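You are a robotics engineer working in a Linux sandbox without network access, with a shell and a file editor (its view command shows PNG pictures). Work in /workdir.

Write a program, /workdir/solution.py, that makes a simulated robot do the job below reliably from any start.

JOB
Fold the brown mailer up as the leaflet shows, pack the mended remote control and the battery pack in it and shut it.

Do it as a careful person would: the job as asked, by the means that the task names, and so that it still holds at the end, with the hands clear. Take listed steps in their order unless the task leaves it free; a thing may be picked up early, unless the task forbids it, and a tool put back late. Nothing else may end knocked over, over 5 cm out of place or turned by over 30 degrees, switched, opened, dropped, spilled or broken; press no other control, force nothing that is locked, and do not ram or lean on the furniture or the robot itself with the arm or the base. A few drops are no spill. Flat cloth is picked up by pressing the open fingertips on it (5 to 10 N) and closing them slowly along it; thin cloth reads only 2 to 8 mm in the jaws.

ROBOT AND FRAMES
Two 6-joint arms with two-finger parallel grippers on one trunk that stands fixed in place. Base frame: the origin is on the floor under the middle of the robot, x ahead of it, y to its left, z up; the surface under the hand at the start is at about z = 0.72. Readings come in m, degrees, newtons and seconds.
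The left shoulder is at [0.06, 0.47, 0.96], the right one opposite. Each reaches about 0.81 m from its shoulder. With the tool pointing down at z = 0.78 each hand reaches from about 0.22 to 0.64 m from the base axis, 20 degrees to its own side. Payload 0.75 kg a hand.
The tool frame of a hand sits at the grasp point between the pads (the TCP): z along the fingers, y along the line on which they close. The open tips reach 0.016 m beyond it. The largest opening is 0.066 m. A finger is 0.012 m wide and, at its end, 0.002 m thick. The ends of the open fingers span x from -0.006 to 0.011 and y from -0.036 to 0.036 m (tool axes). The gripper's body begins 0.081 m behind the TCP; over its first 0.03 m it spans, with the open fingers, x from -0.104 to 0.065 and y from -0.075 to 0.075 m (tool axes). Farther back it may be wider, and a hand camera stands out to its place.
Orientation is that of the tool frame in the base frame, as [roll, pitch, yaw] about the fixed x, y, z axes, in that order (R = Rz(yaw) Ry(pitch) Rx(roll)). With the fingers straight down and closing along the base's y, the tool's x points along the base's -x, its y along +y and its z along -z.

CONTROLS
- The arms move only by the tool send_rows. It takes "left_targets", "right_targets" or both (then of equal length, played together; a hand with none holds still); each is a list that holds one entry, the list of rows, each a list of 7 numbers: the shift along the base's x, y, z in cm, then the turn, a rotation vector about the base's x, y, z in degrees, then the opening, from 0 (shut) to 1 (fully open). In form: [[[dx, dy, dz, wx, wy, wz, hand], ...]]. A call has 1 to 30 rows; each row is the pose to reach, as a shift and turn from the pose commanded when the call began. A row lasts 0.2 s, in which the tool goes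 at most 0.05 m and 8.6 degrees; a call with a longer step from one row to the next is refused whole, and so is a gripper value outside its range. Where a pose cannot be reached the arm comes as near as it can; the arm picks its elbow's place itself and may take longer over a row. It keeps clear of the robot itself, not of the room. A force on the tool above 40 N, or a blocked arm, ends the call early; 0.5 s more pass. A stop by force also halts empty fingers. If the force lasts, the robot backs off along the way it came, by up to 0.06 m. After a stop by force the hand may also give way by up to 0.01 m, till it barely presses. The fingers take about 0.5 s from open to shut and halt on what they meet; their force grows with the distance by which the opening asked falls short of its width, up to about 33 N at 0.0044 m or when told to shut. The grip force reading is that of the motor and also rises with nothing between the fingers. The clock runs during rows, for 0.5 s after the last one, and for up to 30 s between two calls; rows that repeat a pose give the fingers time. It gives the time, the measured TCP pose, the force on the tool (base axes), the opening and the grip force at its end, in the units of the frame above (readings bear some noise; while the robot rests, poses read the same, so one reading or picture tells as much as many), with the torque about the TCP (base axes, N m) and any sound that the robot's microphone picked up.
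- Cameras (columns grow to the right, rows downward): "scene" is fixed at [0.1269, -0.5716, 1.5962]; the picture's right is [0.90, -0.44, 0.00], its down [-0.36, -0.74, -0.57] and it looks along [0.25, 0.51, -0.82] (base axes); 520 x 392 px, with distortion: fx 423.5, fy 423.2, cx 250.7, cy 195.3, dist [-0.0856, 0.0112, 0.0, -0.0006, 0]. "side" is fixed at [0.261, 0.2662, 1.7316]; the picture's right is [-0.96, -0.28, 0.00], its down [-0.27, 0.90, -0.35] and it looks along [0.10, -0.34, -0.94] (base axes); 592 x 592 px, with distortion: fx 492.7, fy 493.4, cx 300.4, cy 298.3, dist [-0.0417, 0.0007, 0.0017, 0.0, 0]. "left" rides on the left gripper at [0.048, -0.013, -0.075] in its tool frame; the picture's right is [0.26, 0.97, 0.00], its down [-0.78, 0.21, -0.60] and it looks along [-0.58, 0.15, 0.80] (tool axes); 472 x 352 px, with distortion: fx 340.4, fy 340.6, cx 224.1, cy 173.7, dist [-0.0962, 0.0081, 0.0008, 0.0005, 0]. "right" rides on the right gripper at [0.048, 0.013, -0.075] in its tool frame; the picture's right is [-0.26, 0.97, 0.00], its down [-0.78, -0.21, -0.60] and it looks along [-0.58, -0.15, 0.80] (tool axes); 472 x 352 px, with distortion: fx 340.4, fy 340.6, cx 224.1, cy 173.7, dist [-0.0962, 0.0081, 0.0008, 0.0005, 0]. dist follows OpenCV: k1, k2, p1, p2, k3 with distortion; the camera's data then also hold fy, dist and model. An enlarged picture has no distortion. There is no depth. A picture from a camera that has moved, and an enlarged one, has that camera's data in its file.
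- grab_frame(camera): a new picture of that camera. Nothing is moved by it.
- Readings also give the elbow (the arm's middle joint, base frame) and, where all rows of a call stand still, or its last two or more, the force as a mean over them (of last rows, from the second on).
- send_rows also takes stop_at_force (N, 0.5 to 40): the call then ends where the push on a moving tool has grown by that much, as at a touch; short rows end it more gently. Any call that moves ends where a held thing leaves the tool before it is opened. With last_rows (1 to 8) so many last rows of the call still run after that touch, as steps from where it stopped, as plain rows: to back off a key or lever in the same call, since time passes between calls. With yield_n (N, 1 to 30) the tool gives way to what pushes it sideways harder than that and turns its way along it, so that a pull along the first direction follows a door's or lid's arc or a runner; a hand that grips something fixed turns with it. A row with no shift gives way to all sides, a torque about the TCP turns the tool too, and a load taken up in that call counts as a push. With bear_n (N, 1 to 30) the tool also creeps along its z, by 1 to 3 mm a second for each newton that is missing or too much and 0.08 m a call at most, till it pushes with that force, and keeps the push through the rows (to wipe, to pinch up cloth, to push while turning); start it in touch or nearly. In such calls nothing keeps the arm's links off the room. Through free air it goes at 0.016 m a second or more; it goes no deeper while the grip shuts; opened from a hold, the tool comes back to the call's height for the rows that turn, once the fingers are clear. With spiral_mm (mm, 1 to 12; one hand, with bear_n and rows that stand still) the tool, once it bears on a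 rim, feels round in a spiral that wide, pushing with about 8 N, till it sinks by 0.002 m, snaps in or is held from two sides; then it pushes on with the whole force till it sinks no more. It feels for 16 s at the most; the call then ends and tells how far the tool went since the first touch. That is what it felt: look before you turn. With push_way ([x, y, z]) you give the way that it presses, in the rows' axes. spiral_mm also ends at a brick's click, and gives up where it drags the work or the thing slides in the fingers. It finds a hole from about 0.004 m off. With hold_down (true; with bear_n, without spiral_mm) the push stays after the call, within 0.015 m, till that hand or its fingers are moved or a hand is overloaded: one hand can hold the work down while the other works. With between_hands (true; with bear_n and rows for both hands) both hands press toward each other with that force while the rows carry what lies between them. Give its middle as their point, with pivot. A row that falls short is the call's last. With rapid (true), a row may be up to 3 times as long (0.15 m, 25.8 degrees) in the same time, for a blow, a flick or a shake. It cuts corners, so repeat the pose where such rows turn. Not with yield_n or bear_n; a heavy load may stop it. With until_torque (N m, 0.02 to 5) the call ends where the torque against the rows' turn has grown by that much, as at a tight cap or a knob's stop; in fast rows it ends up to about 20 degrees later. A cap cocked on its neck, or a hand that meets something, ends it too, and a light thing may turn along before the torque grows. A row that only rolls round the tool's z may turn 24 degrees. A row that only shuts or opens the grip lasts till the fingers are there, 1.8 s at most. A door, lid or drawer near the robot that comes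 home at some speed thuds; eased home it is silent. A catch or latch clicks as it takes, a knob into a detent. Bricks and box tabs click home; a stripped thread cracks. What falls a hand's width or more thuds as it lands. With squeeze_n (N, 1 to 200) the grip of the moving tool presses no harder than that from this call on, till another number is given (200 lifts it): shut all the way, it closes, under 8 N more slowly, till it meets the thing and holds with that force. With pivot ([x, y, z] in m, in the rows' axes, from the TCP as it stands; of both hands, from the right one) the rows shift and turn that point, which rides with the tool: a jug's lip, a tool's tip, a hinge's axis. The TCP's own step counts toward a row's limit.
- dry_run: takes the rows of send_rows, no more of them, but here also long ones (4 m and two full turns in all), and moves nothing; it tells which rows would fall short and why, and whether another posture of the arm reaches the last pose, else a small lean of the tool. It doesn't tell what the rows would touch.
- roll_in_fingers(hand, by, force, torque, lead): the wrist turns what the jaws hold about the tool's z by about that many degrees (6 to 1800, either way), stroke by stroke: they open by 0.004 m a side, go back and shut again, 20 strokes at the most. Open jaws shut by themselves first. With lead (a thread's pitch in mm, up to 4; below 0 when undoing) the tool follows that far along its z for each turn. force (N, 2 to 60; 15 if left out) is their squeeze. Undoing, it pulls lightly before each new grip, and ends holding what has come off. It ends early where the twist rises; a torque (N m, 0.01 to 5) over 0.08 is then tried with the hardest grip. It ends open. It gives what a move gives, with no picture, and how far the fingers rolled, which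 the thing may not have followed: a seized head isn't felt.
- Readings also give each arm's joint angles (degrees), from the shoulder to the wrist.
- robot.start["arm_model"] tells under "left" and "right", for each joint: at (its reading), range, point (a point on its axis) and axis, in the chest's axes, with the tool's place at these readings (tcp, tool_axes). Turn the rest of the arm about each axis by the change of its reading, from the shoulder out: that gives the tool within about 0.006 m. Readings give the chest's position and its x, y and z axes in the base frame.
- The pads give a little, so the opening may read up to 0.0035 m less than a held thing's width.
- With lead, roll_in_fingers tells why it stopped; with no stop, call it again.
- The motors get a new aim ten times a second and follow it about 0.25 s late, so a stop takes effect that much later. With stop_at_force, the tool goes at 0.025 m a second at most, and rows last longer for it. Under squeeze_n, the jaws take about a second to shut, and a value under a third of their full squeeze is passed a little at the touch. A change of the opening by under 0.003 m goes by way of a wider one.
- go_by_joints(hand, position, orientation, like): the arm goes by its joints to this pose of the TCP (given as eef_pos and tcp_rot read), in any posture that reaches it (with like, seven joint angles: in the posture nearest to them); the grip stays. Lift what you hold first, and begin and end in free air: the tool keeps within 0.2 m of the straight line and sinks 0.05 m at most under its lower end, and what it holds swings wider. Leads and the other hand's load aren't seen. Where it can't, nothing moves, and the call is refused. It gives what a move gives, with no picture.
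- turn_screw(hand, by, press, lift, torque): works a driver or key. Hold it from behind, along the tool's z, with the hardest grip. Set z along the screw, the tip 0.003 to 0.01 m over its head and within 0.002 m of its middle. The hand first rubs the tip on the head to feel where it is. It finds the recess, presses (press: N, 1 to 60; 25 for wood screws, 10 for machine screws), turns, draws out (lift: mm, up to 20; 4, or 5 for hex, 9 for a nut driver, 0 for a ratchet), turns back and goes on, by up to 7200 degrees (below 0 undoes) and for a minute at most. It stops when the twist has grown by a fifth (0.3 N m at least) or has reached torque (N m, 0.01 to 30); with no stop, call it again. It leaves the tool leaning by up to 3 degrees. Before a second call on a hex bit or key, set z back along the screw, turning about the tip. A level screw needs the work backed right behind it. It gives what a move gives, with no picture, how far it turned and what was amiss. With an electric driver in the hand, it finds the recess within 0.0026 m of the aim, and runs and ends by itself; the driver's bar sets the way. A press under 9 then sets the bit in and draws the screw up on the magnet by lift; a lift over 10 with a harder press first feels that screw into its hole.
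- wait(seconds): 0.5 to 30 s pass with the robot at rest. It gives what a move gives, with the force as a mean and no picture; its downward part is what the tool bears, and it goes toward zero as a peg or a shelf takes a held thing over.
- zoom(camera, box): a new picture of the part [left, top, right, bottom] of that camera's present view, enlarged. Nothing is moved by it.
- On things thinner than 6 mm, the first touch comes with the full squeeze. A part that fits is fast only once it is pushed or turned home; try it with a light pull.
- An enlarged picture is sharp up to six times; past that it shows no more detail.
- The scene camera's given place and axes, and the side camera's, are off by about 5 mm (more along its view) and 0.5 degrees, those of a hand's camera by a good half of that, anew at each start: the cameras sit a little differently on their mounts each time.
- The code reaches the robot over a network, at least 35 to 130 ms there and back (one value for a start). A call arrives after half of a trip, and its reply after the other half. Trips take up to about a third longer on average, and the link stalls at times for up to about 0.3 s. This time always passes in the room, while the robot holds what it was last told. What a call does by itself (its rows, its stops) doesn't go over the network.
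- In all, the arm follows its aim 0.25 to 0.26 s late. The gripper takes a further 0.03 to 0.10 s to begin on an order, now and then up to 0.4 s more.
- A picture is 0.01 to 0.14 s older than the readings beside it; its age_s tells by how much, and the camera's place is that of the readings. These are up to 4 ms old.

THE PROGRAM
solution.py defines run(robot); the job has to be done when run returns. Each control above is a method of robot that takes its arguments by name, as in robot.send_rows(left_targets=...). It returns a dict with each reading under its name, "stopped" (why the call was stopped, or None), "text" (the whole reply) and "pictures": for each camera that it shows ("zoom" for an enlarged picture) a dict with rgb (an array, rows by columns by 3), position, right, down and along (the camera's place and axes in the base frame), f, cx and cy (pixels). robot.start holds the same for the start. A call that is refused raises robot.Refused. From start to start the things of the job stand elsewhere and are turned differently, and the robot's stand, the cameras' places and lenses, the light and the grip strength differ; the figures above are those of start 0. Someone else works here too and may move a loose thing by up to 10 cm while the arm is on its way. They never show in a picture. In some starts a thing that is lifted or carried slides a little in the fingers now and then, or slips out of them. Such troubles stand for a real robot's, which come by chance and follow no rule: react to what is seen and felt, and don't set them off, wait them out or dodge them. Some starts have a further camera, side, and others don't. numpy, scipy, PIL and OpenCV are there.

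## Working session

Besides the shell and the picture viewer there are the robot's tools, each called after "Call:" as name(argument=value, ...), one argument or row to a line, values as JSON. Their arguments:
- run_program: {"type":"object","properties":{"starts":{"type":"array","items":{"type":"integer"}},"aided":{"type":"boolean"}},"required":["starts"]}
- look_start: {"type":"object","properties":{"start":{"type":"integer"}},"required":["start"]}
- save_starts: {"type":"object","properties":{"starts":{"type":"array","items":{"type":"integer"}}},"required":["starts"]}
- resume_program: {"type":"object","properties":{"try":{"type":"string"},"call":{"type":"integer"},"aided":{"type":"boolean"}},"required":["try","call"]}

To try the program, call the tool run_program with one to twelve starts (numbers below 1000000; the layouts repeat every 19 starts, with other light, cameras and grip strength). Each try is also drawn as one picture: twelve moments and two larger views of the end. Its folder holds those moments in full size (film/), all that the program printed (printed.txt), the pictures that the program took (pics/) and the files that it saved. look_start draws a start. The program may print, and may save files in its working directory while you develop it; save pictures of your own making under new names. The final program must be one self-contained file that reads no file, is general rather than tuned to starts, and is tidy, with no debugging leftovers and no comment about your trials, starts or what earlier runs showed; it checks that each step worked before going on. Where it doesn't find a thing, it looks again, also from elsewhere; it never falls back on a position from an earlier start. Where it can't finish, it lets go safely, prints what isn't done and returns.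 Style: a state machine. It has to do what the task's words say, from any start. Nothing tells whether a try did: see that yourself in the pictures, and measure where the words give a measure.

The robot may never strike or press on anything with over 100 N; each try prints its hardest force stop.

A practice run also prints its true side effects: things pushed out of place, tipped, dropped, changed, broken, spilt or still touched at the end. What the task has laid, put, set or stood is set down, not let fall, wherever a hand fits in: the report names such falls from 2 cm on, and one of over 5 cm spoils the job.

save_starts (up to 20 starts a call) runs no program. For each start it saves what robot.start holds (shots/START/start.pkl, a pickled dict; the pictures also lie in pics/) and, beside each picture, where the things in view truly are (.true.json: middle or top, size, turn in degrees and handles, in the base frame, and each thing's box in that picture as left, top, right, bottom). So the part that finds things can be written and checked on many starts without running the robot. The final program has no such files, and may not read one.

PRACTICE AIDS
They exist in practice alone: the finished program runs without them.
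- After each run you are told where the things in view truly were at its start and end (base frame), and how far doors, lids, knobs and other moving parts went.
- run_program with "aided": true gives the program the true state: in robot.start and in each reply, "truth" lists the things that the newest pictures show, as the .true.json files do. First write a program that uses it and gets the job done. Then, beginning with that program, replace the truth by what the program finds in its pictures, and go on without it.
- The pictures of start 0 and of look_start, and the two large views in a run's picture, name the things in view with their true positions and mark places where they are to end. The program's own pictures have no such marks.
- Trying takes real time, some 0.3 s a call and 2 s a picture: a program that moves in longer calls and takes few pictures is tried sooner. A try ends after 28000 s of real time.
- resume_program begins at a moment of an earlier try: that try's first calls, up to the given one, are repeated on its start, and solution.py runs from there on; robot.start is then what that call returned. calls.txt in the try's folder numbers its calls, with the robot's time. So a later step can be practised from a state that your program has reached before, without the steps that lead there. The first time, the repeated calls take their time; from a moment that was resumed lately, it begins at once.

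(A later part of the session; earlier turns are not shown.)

Call:
run_program(
  starts=[22,24,25,26,27,28],
  aided=true,
)

```text
start 22: the program ran to its end; ended at 966 s after 400 calls; force stops 0; side effects: none; picture: runs/088_start22/film.png
truly, at the start (base frame, m): brown mailer middle [0.323, 0.057, 0.721], turned -66.0 degrees; mended remote control middle [0.32, -0.329, 0.728], turned -111.0 degrees; brown mailer inside top [0.327, 0.058, 0.723], turned -66.0 degrees; battery pack middle [0.447, -0.333, 0.728], turned -88.0 degrees; brown mailer back wall middle [0.405, 0.092, 0.721], turned to -0.0 degrees (shut 90.0, open 0.0); brown mailer right back ear middle [0.452, -0.019, 0.721], turned to 0.0 degrees (shut 90.0, open 0.0); brown mailer right outer wall middle [0.374, -0.062, 0.721], turned to -0.0 degrees (shut 90.0, open 0.0); brown mailer right lid wing middle [0.53, 0.028, 0.721], turned to 0.0 degrees (shut 90.0, open 0.0); brown mailer lid middle [0.486, 0.128, 0.721], turned to -0.0 degrees (shut 90.0, open 0.0); brown mailer right wall top middle [0.388, -0.093, 0.721], turned to 0.0 degrees (shut 90.0, open 0.0); brown mailer right inner wall middle [0.401, -0.123, 0.721], turned to 0.0 degrees (shut 90.0, open 0.0); brown mailer front wall middle [0.241, 0.021, 0.721], turned to 0.0 degrees (shut 90.0, open 0.0); brown mailer right front ear middle [0.291, -0.09, 0.721], turned to -0.0 degrees (shut 90.0, open 0.0); brown mailer left back ear middle [0.355, 0.203, 0.721], turned to 0.0 degrees (shut 90.0, open 0.0); brown mailer tuck flap middle [0.563, 0.161, 0.721], turned to -0.0 degrees (shut 90.0, open 0.0); brown mailer left lid wing middle [0.443, 0.228, 0.721], turned to 0.0 degrees (shut 90.0, open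 0.0)
truly, at the end (base frame, m): brown mailer middle [0.369, 0.002, 0.721], turned -91.0 degrees; mended remote control middle [0.356, 0.005, 0.731], turned 179.0 degrees; brown mailer inside top [0.373, 0.002, 0.723], turned -91.0 degrees; battery pack middle [0.404, 0.003, 0.731], turned 90.0 degrees; brown mailer left lid wing middle [0.379, 0.087, 0.821], turned to 93.7 degrees (shut 90.0, open 0.0); brown mailer right lid wing middle [0.376, -0.083, 0.821], turned to 94.3 degrees (shut 90.0, open 0.0); brown mailer tuck flap middle [0.343, 0.003, 0.872], turned to 78.7 degrees (shut 90.0, open 0.0); brown mailer left wall top middle [0.37, 0.097, 0.783], turned to 81.3 degrees (shut 90.0, open 0.0); brown mailer right wall top middle [0.367, -0.093, 0.783], turned to 80.9 degrees (shut 90.0, open 0.0); brown mailer right front ear middle [0.333, -0.092, 0.752], turned to 89.5 degrees (shut 90.0, open 0.0); brown mailer left front ear middle [0.337, 0.098, 0.752], turned to 89.5 degrees (shut 90.0, open 0.0); brown mailer left outer wall middle [0.371, 0.101, 0.752], turned to 89.6 degrees (shut 90.0, open 0.0); brown mailer left inner wall middle [0.37, 0.093, 0.754], turned to 97.9 degrees (shut 90.0, open 0.0); brown mailer lid middle [0.397, 0.001, 0.832], turned to 29.3 degrees (shut 90.0, open 0.0); brown mailer right outer wall middle [0.367, -0.096, 0.752], turned to 89.6 degrees (shut 90.0, open 0.0); brown mailer right inner wall middle [0.367, -0.089, 0.754], turned to 98.3 degrees (shut 90.0, open 0.0)
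truly, parts that move: brown mailer back wall turns from 90 (shut) to 0 (open) degrees: -0 at the start, -0.3 to 91.3 on the way, 91.2 at the end; brown mailer right back ear turns from 90 (shut) to 0 (open) degrees: 0 at the start, -1.3 to 148.9 on the way, 89.5 at the end; brown mailer right outer wall turns from 90 (shut) to 0 (open) degrees: -0 at the start, -0.3 to 90.4 on the way, 89.6 at the end; brown mailer right lid wing turns from 90 (shut) to 0 (open) degrees: 0 at the start, -2.8 to 160.2 on the way, 94.3 at the end; brown mailer lid turns from 90 (shut) to 0 (open) degrees: -0 at the start, -0.5 to 60.5 on the way, 29.3 at the end; brown mailer right wall top turns from 90 (shut) to 0 (open) degrees: 0 at the start, 0 to 83.4 on the way, 80.9 at the end; brown mailer right inner wall turns from 90 (shut) to 0 (open) degrees: 0 at the start, -1.1 to 110.2 on the way, 98.3 at the end; brown mailer front wall turns from 90 (shut) to 0 (open) degrees: 0 at the start, 0 to 144.4 on the way, 87.9 at the end
Not done: could not fold the lid's flaps with the left hand; the steps from 'lid flaps' on are left.

start 24: the program ran to its end; ended at 563 s after 239 calls; force stops 0; side effects: none; picture: runs/088_start24/film.png
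truly, at the start (base frame, m): brown mailer middle [0.292, 0.044, 0.721], turned -89.0 degrees; mended remote control middle [0.331, -0.366, 0.728], turned -85.0 degrees; brown mailer inside top [0.296, 0.044, 0.723], turned -89.0 degrees; battery pack middle [0.475, -0.388, 0.728], turned -97.0 degrees; brown mailer back wall middle [0.382, 0.045, 0.721], turned to -0.0 degrees (shut 90.0, open 0.0); brown mailer lid middle [0.47, 0.045, 0.721], turned to -0.0 degrees (shut 90.0, open 0.0); brown mailer left back ear middle [0.379, 0.166, 0.721], turned to 0.0 degrees (shut 90.0, open 0.0); brown mailer left lid wing middle [0.469, 0.155, 0.721], turned to 0.0 degrees (shut 90.0, open 0.0); brown mailer right back ear middle [0.382, -0.077, 0.721], turned to 0.0 degrees (shut 90.0, open 0.0); brown mailer right lid wing middle [0.472, -0.064, 0.721], turned to 0.0 degrees (shut 90.0, open 0.0); brown mailer tuck flap middle [0.554, 0.046, 0.721], turned to -0.0 degrees (shut 90.0, open 0.0); brown mailer left outer wall middle [0.291, 0.173, 0.721], turned to -0.0 degrees (shut 90.0, open 0.0); brown mailer right outer wall middle [0.293, -0.085, 0.721], turned to -0.0 degrees (shut 90.0, open 0.0); brown mailer left wall top middle [0.29, 0.206, 0.721], turned to 0.0 degrees (shut 90.0, open 0.0); brown mailer right wall top middle [0.294, -0.119, 0.721], turned to 0.0 degrees (shut 90.0, open 0.0); brown mailer front wall middle [0.203, 0.043, 0.721], turned to 0.0 degrees (shut 90.0, open 0.0)
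truly, at the end (base frame, m): brown mailer middle [0.371, 0.012, 0.721], turned -85.0 degrees; mended remote control middle [0.331, -0.366, 0.728], turned -85.0 degrees; brown mailer inside top [0.375, 0.013, 0.723], turned -85.0 degrees; battery pack middle [0.475, -0.388, 0.728], turned -97.0 degrees; brown mailer left lid wing middle [0.429, 0.127, 0.84], turned to -0.0 degrees (shut 90.0, open 0.0); brown mailer tuck flap middle [0.435, 0.018, 0.923], turned to 1.1 degrees (shut 90.0, open 0.0); brown mailer right lid wing middle [0.448, -0.091, 0.84], turned to -0.8 degrees (shut 90.0, open 0.0); brown mailer right wall top middle [0.383, -0.123, 0.773], turned to 39.3 degrees (shut 90.0, open 0.0); brown mailer right inner wall middle [0.38, -0.094, 0.785], turned to 72.6 degrees (shut 90.0, open 0.0); brown mailer left inner wall middle [0.355, 0.207, 0.73], turned to -0.5 degrees (shut 90.0, open 0.0); brown mailer left front ear middle [0.328, 0.106, 0.753], turned to 85.8 degrees (shut 90.0, open 0.0); brown mailer left back ear middle [0.401, 0.113, 0.754], turned to 84.1 degrees (shut 90.0, open 0.0); brown mailer lid middle [0.438, 0.018, 0.839], turned to 10.6 degrees (shut 90.0, open 0.0); brown mailer left wall top middle [0.358, 0.175, 0.723], turned to 12.5 degrees (shut 90.0, open 0.0); brown mailer right front ear middle [0.344, -0.086, 0.753], turned to 87.8 degrees (shut 90.0, open 0.0); brown mailer left outer wall middle [0.361, 0.141, 0.722], turned to 0.4 degrees (shut 90.0, open 0.0)
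truly, parts that move: brown mailer back wall turns from 90 (shut) to 0 (open) degrees: -0 at the start, -0 to 82.8 on the way, 81.1 at the end; brown mailer lid turns from 90 (shut) to 0 (open) degrees: -0 at the start, -0 to 24.7 on the way, 10.6 at the end; brown mailer left back ear turns from 90 (shut) to 0 (open) degrees: 0 at the start, -6.8 to 143.3 on the way, 84.1 at the end; brown mailer left lid wing turns from 90 (shut) to 0 (open) degrees: 0 at the start, 0 to 0 on the way, -0 at the end; brown mailer right back ear turns from 90 (shut) to 0 (open) degrees: 0 at the start, -1.2 to 136.1 on the way, 80 at the end; brown mailer right lid wing turns from 90 (shut) to 0 (open) degrees: 0 at the start, -2.4 to 0 on the way, -0.8 at the end; brown mailer tuck flap turns from 90 (shut) to 0 (open) degrees: -0 at the start, -0 to 1.4 on the way, 1.1 at the end; brown mailer left outer wall turns from 90 (shut) to 0 (open) degrees: -0 at the start, -0.3 to 0.9 on the way, 0.4 at the end
Not done: could not lock the right side wall; the steps from 'side walls' on are left.

start 25: the program ran to its end; ended at 581 s after 276 calls; force stops 0; side effects: none; picture: runs/088_start25/film.png
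truly, at the start (base frame, m): brown mailer middle [0.311, 0.039, 0.721], turned -126.0 degrees; mended remote control middle [0.312, -0.314, 0.728], turned -109.0 degrees; brown mailer inside top [0.314, 0.037, 0.723], turned -126.0 degrees; battery pack middle [0.468, -0.324, 0.728], turned -97.0 degrees; brown mailer back wall middle [0.384, -0.013, 0.721], turned to -0.0 degrees (shut 90.0, open 0.0); brown mailer left outer wall middle [0.386, 0.144, 0.721], turned to -0.0 degrees (shut 90.0, open 0.0); brown mailer left back ear middle [0.453, 0.087, 0.721], turned to 0.0 degrees (shut 90.0, open 0.0); brown mailer front wall middle [0.238, 0.091, 0.721], turned to 0.0 degrees (shut 90.0, open 0.0); brown mailer left wall top middle [0.405, 0.172, 0.721], turned to 0.0 degrees (shut 90.0, open 0.0); brown mailer left front ear middle [0.309, 0.189, 0.721], turned to -0.0 degrees (shut 90.0, open 0.0); brown mailer lid middle [0.455, -0.064, 0.721], turned to -0.0 degrees (shut 90.0, open 0.0); brown mailer right outer wall middle [0.236, -0.066, 0.721], turned to -0.0 degrees (shut 90.0, open 0.0); brown mailer left inner wall middle [0.425, 0.199, 0.721], turned to 0.0 degrees (shut 90.0, open 0.0); brown mailer right back ear middle [0.312, -0.11, 0.721], turned to 0.0 degrees (shut 90.0, open 0.0); brown mailer left lid wing middle [0.519, 0.025, 0.721], turned to 0.0 degrees (shut 90.0, open 0.0); brown mailer right front ear middle [0.168, -0.008, 0.721], turned to -0.0 degrees (shut 90.0, open 0.0)
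truly, at the end (base frame, m): brown mailer middle [0.384, 0.004, 0.721], turned -87.0 degrees; mended remote control middle [0.312, -0.314, 0.728], turned -109.0 degrees; brown mailer inside top [0.388, 0.004, 0.723], turned -87.0 degrees; battery pack middle [0.468, -0.324, 0.728], turned -97.0 degrees; brown mailer left lid wing middle [0.447, 0.117, 0.84], turned to 1.2 degrees (shut 90.0, open 0.0); brown mailer tuck flap middle [0.453, 0.008, 0.923], turned to 1.0 degrees (shut 90.0, open 0.0); brown mailer right lid wing middle [0.46, -0.102, 0.84], turned to -0.9 degrees (shut 90.0, open 0.0); brown mailer right inner wall middle [0.39, -0.105, 0.788], turned to 72.5 degrees (shut 90.0, open 0.0); brown mailer right wall top middle [0.392, -0.132, 0.773], turned to 32.4 degrees (shut 90.0, open 0.0); brown mailer left inner wall middle [0.374, 0.199, 0.728], turned to -0.6 degrees (shut 90.0, open 0.0); brown mailer left front ear middle [0.343, 0.098, 0.753], turned to 86.3 degrees (shut 90.0, open 0.0); brown mailer right front ear middle [0.354, -0.095, 0.753], turned to 84.8 degrees (shut 90.0, open 0.0); brown mailer left back ear middle [0.417, 0.104, 0.755], turned to 83.9 degrees (shut 90.0, open 0.0); brown mailer left wall top middle [0.375, 0.167, 0.722], turned to 10.6 degrees (shut 90.0, open 0.0); brown mailer lid middle [0.453, 0.008, 0.839], turned to 9.4 degrees (shut 90.0, open 0.0); brown mailer right outer wall middle [0.391, -0.113, 0.746], turned to 51.8 degrees (shut 90.0, open 0.0)
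truly, parts that move: brown mailer back wall turns from 90 (shut) to 0 (open) degrees: -0 at the start, -0 to 82.5 on the way, 80.6 at the end; brown mailer left outer wall turns from 90 (shut) to 0 (open) degrees: -0 at the start, -0.3 to 0.6 on the way, 0.1 at the end; brown mailer left back ear turns from 90 (shut) to 0 (open) degrees: 0 at the start, -6.5 to 143.1 on the way, 83.9 at the end; brown mailer front wall turns from 90 (shut) to 0 (open) degrees: 0 at the start, 0 to 141.9 on the way, 84.4 at the end; brown mailer left wall top turns from 90 (shut) to 0 (open) degrees: 0 at the start, 0 to 15.6 on the way, 10.6 at the end; brown mailer left front ear turns from 90 (shut) to 0 (open) degrees: -0 at the start, -14.7 to 146.8 on the way, 86.3 at the end; brown mailer lid turns from 90 (shut) to 0 (open) degrees: -0 at the start, -0 to 22.5 on the way, 9.4 at the end; brown mailer right outer wall turns from 90 (shut) to 0 (open) degrees: -0 at the start, -1.9 to 90.5 on the way, 51.8 at the end
Not done: could not lock the right side wall; the steps from 'side walls' on are left.

start 26: the program ran to its end; ended at 1001 s after 425 calls; force stops 0; side effects: none; picture: runs/088_start26/film.png
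truly, at the start (base frame, m): brown mailer middle [0.295, 0.055, 0.721], turned -86.0 degrees; mended remote control middle [0.278, -0.357, 0.728], turned -94.0 degrees; brown mailer inside top [0.299, 0.055, 0.723], turned -86.0 degrees; battery pack middle [0.424, -0.351, 0.728], turned -101.0 degrees; brown mailer right outer wall middle [0.303, -0.074, 0.721], turned to -0.0 degrees (shut 90.0, open 0.0); brown mailer front wall middle [0.206, 0.049, 0.721], turned to 0.0 degrees (shut 90.0, open 0.0); brown mailer right front ear middle [0.215, -0.071, 0.721], turned to -0.0 degrees (shut 90.0, open 0.0); brown mailer right wall top middle [0.305, -0.107, 0.721], turned to 0.0 degrees (shut 90.0, open 0.0); brown mailer back wall middle [0.384, 0.061, 0.721], turned to -0.0 degrees (shut 90.0, open 0.0); brown mailer right back ear middle [0.391, -0.06, 0.721], turned to 0.0 degrees (shut 90.0, open 0.0); brown mailer right inner wall middle [0.307, -0.141, 0.721], turned to 0.0 degrees (shut 90.0, open 0.0); brown mailer left outer wall middle [0.287, 0.184, 0.721], turned to -0.0 degrees (shut 90.0, open 0.0); brown mailer left front ear middle [0.199, 0.17, 0.721], turned to -0.0 degrees (shut 90.0, open 0.0); brown mailer left back ear middle [0.375, 0.182, 0.721], turned to 0.0 degrees (shut 90.0, open 0.0); brown mailer lid middle [0.472, 0.066, 0.721], turned to -0.0 degrees (shut 90.0, open 0.0); brown mailer right lid wing middle [0.48, -0.043, 0.721], turned to 0.0 degrees (shut 90.0, open 0.0)
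truly, at the end (base frame, m): brown mailer middle [0.361, 0.0, 0.721], turned -89.0 degrees; mended remote control middle [0.354, 0.001, 0.731], turned -179.0 degrees; brown mailer inside top [0.365, 0.0, 0.723], turned -89.0 degrees; battery pack middle [0.398, -0.002, 0.731], turned 91.0 degrees; brown mailer left lid wing middle [0.369, 0.085, 0.822], turned to 95.2 degrees (shut 90.0, open 0.0); brown mailer right lid wing middle [0.372, -0.087, 0.822], turned to 89.8 degrees (shut 90.0, open 0.0); brown mailer tuck flap middle [0.336, -0.001, 0.876], turned to 73.1 degrees (shut 90.0, open 0.0); brown mailer left wall top middle [0.36, 0.095, 0.783], turned to 83.0 degrees (shut 90.0, open 0.0); brown mailer right wall top middle [0.363, -0.096, 0.783], turned to 81.9 degrees (shut 90.0, open 0.0); brown mailer right front ear middle [0.329, -0.096, 0.752], turned to 89.5 degrees (shut 90.0, open 0.0); brown mailer left outer wall middle [0.36, 0.098, 0.752], turned to 89.6 degrees (shut 90.0, open 0.0); brown mailer left front ear middle [0.326, 0.094, 0.752], turned to 89.5 degrees (shut 90.0, open 0.0); brown mailer left inner wall middle [0.36, 0.091, 0.753], turned to 96.2 degrees (shut 90.0, open 0.0); brown mailer lid middle [0.391, 0.0, 0.833], turned to 28.2 degrees (shut 90.0, open 0.0); brown mailer right outer wall middle [0.363, -0.099, 0.752], turned to 89.6 degrees (shut 90.0, open 0.0); brown mailer right inner wall middle [0.362, -0.092, 0.753], turned to 97.3 degrees (shut 90.0, open 0.0)
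truly, parts that move: brown mailer right outer wall turns from 90 (shut) to 0 (open) degrees: -0 at the start, -0.3 to 90.4 on the way, 89.6 at the end; brown mailer front wall turns from 90 (shut) to 0 (open) degrees: 0 at the start, 0 to 144.1 on the way, 87.8 at the end; brown mailer right front ear turns from 90 (shut) to 0 (open) degrees: -0 at the start, -21.4 to 145.5 on the way, 89.5 at the end; brown mailer right wall top turns from 90 (shut) to 0 (open) degrees: 0 at the start, 0 to 82.5 on the way, 81.9 at the end; brown mailer back wall turns from 90 (shut) to 0 (open) degrees: -0 at the start, -0 to 91.3 on the way, 91.2 at the end; brown mailer right back ear turns from 90 (shut) to 0 (open) degrees: 0 at the start, -1.2 to 145.6 on the way, 89.5 at the end; brown mailer right inner wall turns from 90 (shut) to 0 (open) degrees: 0 at the start, -1.2 to 110.3 on the way, 97.3 at the end; brown mailer left outer wall turns from 90 (shut) to 0 (open) degrees: -0 at the start, -0.3 to 90.4 on the way, 89.6 at the end
Not done: could not fold the lid's flaps with the right hand; the steps from 'lid flaps' on are left.

start 27: the program ran to its end; ended at 1057 s after 331 calls; force stops 0; side effects: none; picture: runs/088_start27/film.png
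truly, at the start (base frame, m): brown mailer middle [0.284, 0.066, 0.721], turned -104.0 degrees; mended remote control middle [0.264, -0.309, 0.728], turned -106.0 degrees; brown mailer inside top [0.288, 0.065, 0.723], turned -104.0 degrees; battery pack middle [0.446, -0.315, 0.728], turned -75.0 degrees; brown mailer back wall middle [0.371, 0.044, 0.721], turned to -0.0 degrees (shut 90.0, open 0.0); brown mailer right back ear middle [0.34, -0.073, 0.721], turned to 0.0 degrees (shut 90.0, open 0.0); brown mailer lid middle [0.456, 0.022, 0.721], turned to -0.0 degrees (shut 90.0, open 0.0); brown mailer right outer wall middle [0.252, -0.06, 0.721], turned to -0.0 degrees (shut 90.0, open 0.0); brown mailer right lid wing middle [0.43, -0.084, 0.721], turned to 0.0 degrees (shut 90.0, open 0.0); brown mailer left back ear middle [0.399, 0.161, 0.721], turned to 0.0 degrees (shut 90.0, open 0.0); brown mailer right wall top middle [0.244, -0.092, 0.721], turned to 0.0 degrees (shut 90.0, open 0.0); brown mailer left lid wing middle [0.484, 0.128, 0.721], turned to 0.0 degrees (shut 90.0, open 0.0); brown mailer front wall middle [0.197, 0.087, 0.721], turned to 0.0 degrees (shut 90.0, open 0.0); brown mailer left outer wall middle [0.315, 0.191, 0.721], turned to -0.0 degrees (shut 90.0, open 0.0); brown mailer tuck flap middle [0.538, 0.002, 0.721], turned to -0.0 degrees (shut 90.0, open 0.0); brown mailer right inner wall middle [0.236, -0.125, 0.721], turned to 0.0 degrees (shut 90.0, open 0.0)
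truly, at the end (base frame, m): brown mailer middle [0.305, 0.167, 0.721], turned -138.0 degrees; mended remote control middle [0.299, 0.166, 0.731], turned 135.0 degrees; brown mailer inside top [0.308, 0.164, 0.723], turned -138.0 degrees; battery pack middle [0.399, -0.001, 0.728], turned 88.0 degrees; brown mailer tuck flap middle [0.34, 0.127, 0.923], turned to 1.0 degrees (shut 90.0, open 0.0); brown mailer left lid wing middle [0.427, 0.194, 0.84], turned to 0.7 degrees (shut 90.0, open 0.0); brown mailer lid middle [0.346, 0.121, 0.839], turned to 11.3 degrees (shut 90.0, open 0.0); brown mailer left wall top middle [0.376, 0.23, 0.783], turned to 80.7 degrees (shut 90.0, open 0.0); brown mailer right lid wing middle [0.263, 0.049, 0.84], turned to 1.2 degrees (shut 90.0, open 0.0); brown mailer left front ear middle [0.354, 0.255, 0.752], turned to 89.5 degrees (shut 90.0, open 0.0); brown mailer left inner wall middle [0.373, 0.227, 0.754], turned to 98.5 degrees (shut 90.0, open 0.0); brown mailer left outer wall middle [0.379, 0.232, 0.752], turned to 89.6 degrees (shut 90.0, open 0.0); brown mailer front wall middle [0.265, 0.212, 0.752], turned to 87.5 degrees (shut 90.0, open 0.0); brown mailer left back ear middle [0.4, 0.203, 0.753], turned to 89.6 degrees (shut 90.0, open 0.0); brown mailer right wall top middle [0.234, 0.103, 0.783], turned to 80.1 degrees (shut 90.0, open 0.0); brown mailer back wall middle [0.347, 0.12, 0.752], turned to 83.6 degrees (shut 90.0, open 0.0)
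truly, parts that move: brown mailer back wall turns from 90 (shut) to 0 (open) degrees: -0 at the start, -0 to 84.8 on the way, 83.6 at the end; brown mailer right back ear turns from 90 (shut) to 0 (open) degrees: 0 at the start, -1.2 to 147.5 on the way, 89.5 at the end; brown mailer lid turns from 90 (shut) to 0 (open) degrees: -0 at the start, -0 to 24.2 on the way, 11.3 at the end; brown mailer right outer wall turns from 90 (shut) to 0 (open) degrees: -0 at the start, -0.2 to 90.4 on the way, 89.6 at the end; brown mailer right lid wing turns from 90 (shut) to 0 (open) degrees: 0 at the start, -1.5 to 1.2 on the way, 1.2 at the end; brown mailer left back ear turns from 90 (shut) to 0 (open) degrees: 0 at the start, -6.7 to 144.6 on the way, 89.6 at the end; brown mailer right wall top turns from 90 (shut) to 0 (open) degrees: 0 at the start, 0 to 80.8 on the way, 80.1 at the end; brown mailer left lid wing turns from 90 (shut) to 0 (open) degrees: 0 at the start, 0 to 0.8 on the way, 0.7 at the end
Not done: could not go on after mishaps; the steps from 'pack' on are left.

start 28: the program ran to its end; ended at 765 s after 334 calls; force stops 3, the hardest at 41 N; side effects: none; picture: runs/088_start28/film.png
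truly, at the start (base frame, m): brown mailer middle [0.344, 0.085, 0.721], turned -70.0 degrees; mended remote control middle [0.303, -0.315, 0.728], turned -121.0 degrees; brown mailer inside top [0.348, 0.086, 0.723], turned -70.0 degrees; battery pack middle [0.49, -0.317, 0.728], turned -109.0 degrees; brown mailer front wall middle [0.26, 0.055, 0.721], turned to 0.0 degrees (shut 90.0, open 0.0); brown mailer back wall middle [0.428, 0.116, 0.721], turned to -0.0 degrees (shut 90.0, open 0.0); brown mailer right outer wall middle [0.388, -0.036, 0.721], turned to -0.0 degrees (shut 90.0, open 0.0); brown mailer right front ear middle [0.302, -0.059, 0.721], turned to -0.0 degrees (shut 90.0, open 0.0); brown mailer right back ear middle [0.468, 0.001, 0.721], turned to 0.0 degrees (shut 90.0, open 0.0); brown mailer right wall top middle [0.399, -0.068, 0.721], turned to 0.0 degrees (shut 90.0, open 0.0); brown mailer left outer wall middle [0.3, 0.207, 0.721], turned to -0.0 degrees (shut 90.0, open 0.0); brown mailer left front ear middle [0.22, 0.169, 0.721], turned to -0.0 degrees (shut 90.0, open 0.0); brown mailer left back ear middle [0.386, 0.229, 0.721], turned to 0.0 degrees (shut 90.0, open 0.0); brown mailer right inner wall middle [0.41, -0.099, 0.721], turned to 0.0 degrees (shut 90.0, open 0.0); brown mailer left wall top middle [0.289, 0.238, 0.721], turned to 0.0 degrees (shut 90.0, open 0.0); brown mailer lid middle [0.511, 0.145, 0.721], turned to -0.0 degrees (shut 90.0, open 0.0)
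truly, at the end (base frame, m): brown mailer middle [0.369, -0.001, 0.721], turned -90.0 degrees; mended remote control middle [0.303, -0.315, 0.728], turned -121.0 degrees; brown mailer inside top [0.373, -0.001, 0.723], turned -90.0 degrees; battery pack middle [0.49, -0.317, 0.728], turned -109.0 degrees; brown mailer left lid wing middle [0.43, 0.108, 0.84], turned to 0.2 degrees (shut 90.0, open 0.0); brown mailer right lid wing middle [0.43, -0.111, 0.84], turned to -0.4 degrees (shut 90.0, open 0.0); brown mailer left wall top middle [0.369, 0.134, 0.773], turned to 48.4 degrees (shut 90.0, open 0.0); brown mailer tuck flap middle [0.423, -0.001, 0.923], turned to 1.1 degrees (shut 90.0, open 0.0); brown mailer left inner wall middle [0.369, 0.105, 0.785], turned to 63.0 degrees (shut 90.0, open 0.0); brown mailer right wall top middle [0.368, -0.096, 0.783], turned to 81.5 degrees (shut 90.0, open 0.0); brown mailer left outer wall middle [0.369, 0.116, 0.746], turned to 52.1 degrees (shut 90.0, open 0.0); brown mailer left front ear middle [0.336, 0.096, 0.751], turned to 86.1 degrees (shut 90.0, open 0.0); brown mailer right front ear middle [0.335, -0.096, 0.751], turned to 89.5 degrees (shut 90.0, open 0.0); brown mailer left back ear middle [0.405, 0.097, 0.753], turned to 83.2 degrees (shut 90.0, open 0.0); brown mailer right outer wall middle [0.368, -0.1, 0.752], turned to 89.6 degrees (shut 90.0, open 0.0); brown mailer lid middle [0.43, -0.001, 0.839], turned to 10.3 degrees (shut 90.0, open 0.0)
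truly, parts that move: brown mailer front wall turns from 90 (shut) to 0 (open) degrees: 0 at the start, 0 to 143 on the way, 88.7 at the end; brown mailer back wall turns from 90 (shut) to 0 (open) degrees: -0 at the start, -0 to 84.4 on the way, 83.9 at the end; brown mailer right outer wall turns from 90 (shut) to 0 (open) degrees: -0 at the start, -0.3 to 90.4 on the way, 89.6 at the end; brown mailer right front ear turns from 90 (shut) to 0 (open) degrees: -0 at the start, -18.5 to 146.3 on the way, 89.5 at the end; brown mailer right back ear turns from 90 (shut) to 0 (open) degrees: 0 at the start, -1.3 to 147.8 on the way, 89.5 at the end; brown mailer right wall top turns from 90 (shut) to 0 (open) degrees: 0 at the start, 0 to 84 on the way, 81.5 at the end; brown mailer left outer wall turns from 90 (shut) to 0 (open) degrees: -0 at the start, -0.3 to 91.1 on the way, 52.1 at the end; brown mailer left front ear turns from 90 (shut) to 0 (open) degrees: -0 at the start, -18.5 to 145.9 on the way, 86.1 at the end
Not done: could not lock the left side wall; the steps from 'side walls' on are left.
```

```bash
cd /workdir; ls runs | tail -20; wc -l src/*.py
```

```text
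081_start8
082_start0
083_start0
084_start0
085_start1
085_start11
085_start12
085_start13
085_start14
085_start16
085_start2
085_start4
086_start0
087_start0
088_start22
088_start24
088_start25
088_start26
088_start27
088_start28
  372 src/a_base.py
  185 src/b_model.py
  258 src/c_move.py
  327 src/d_see.py
  454 src/e_hands.py
  226 src/f_job.py
    4 src/z_run.py
 1826 total
```

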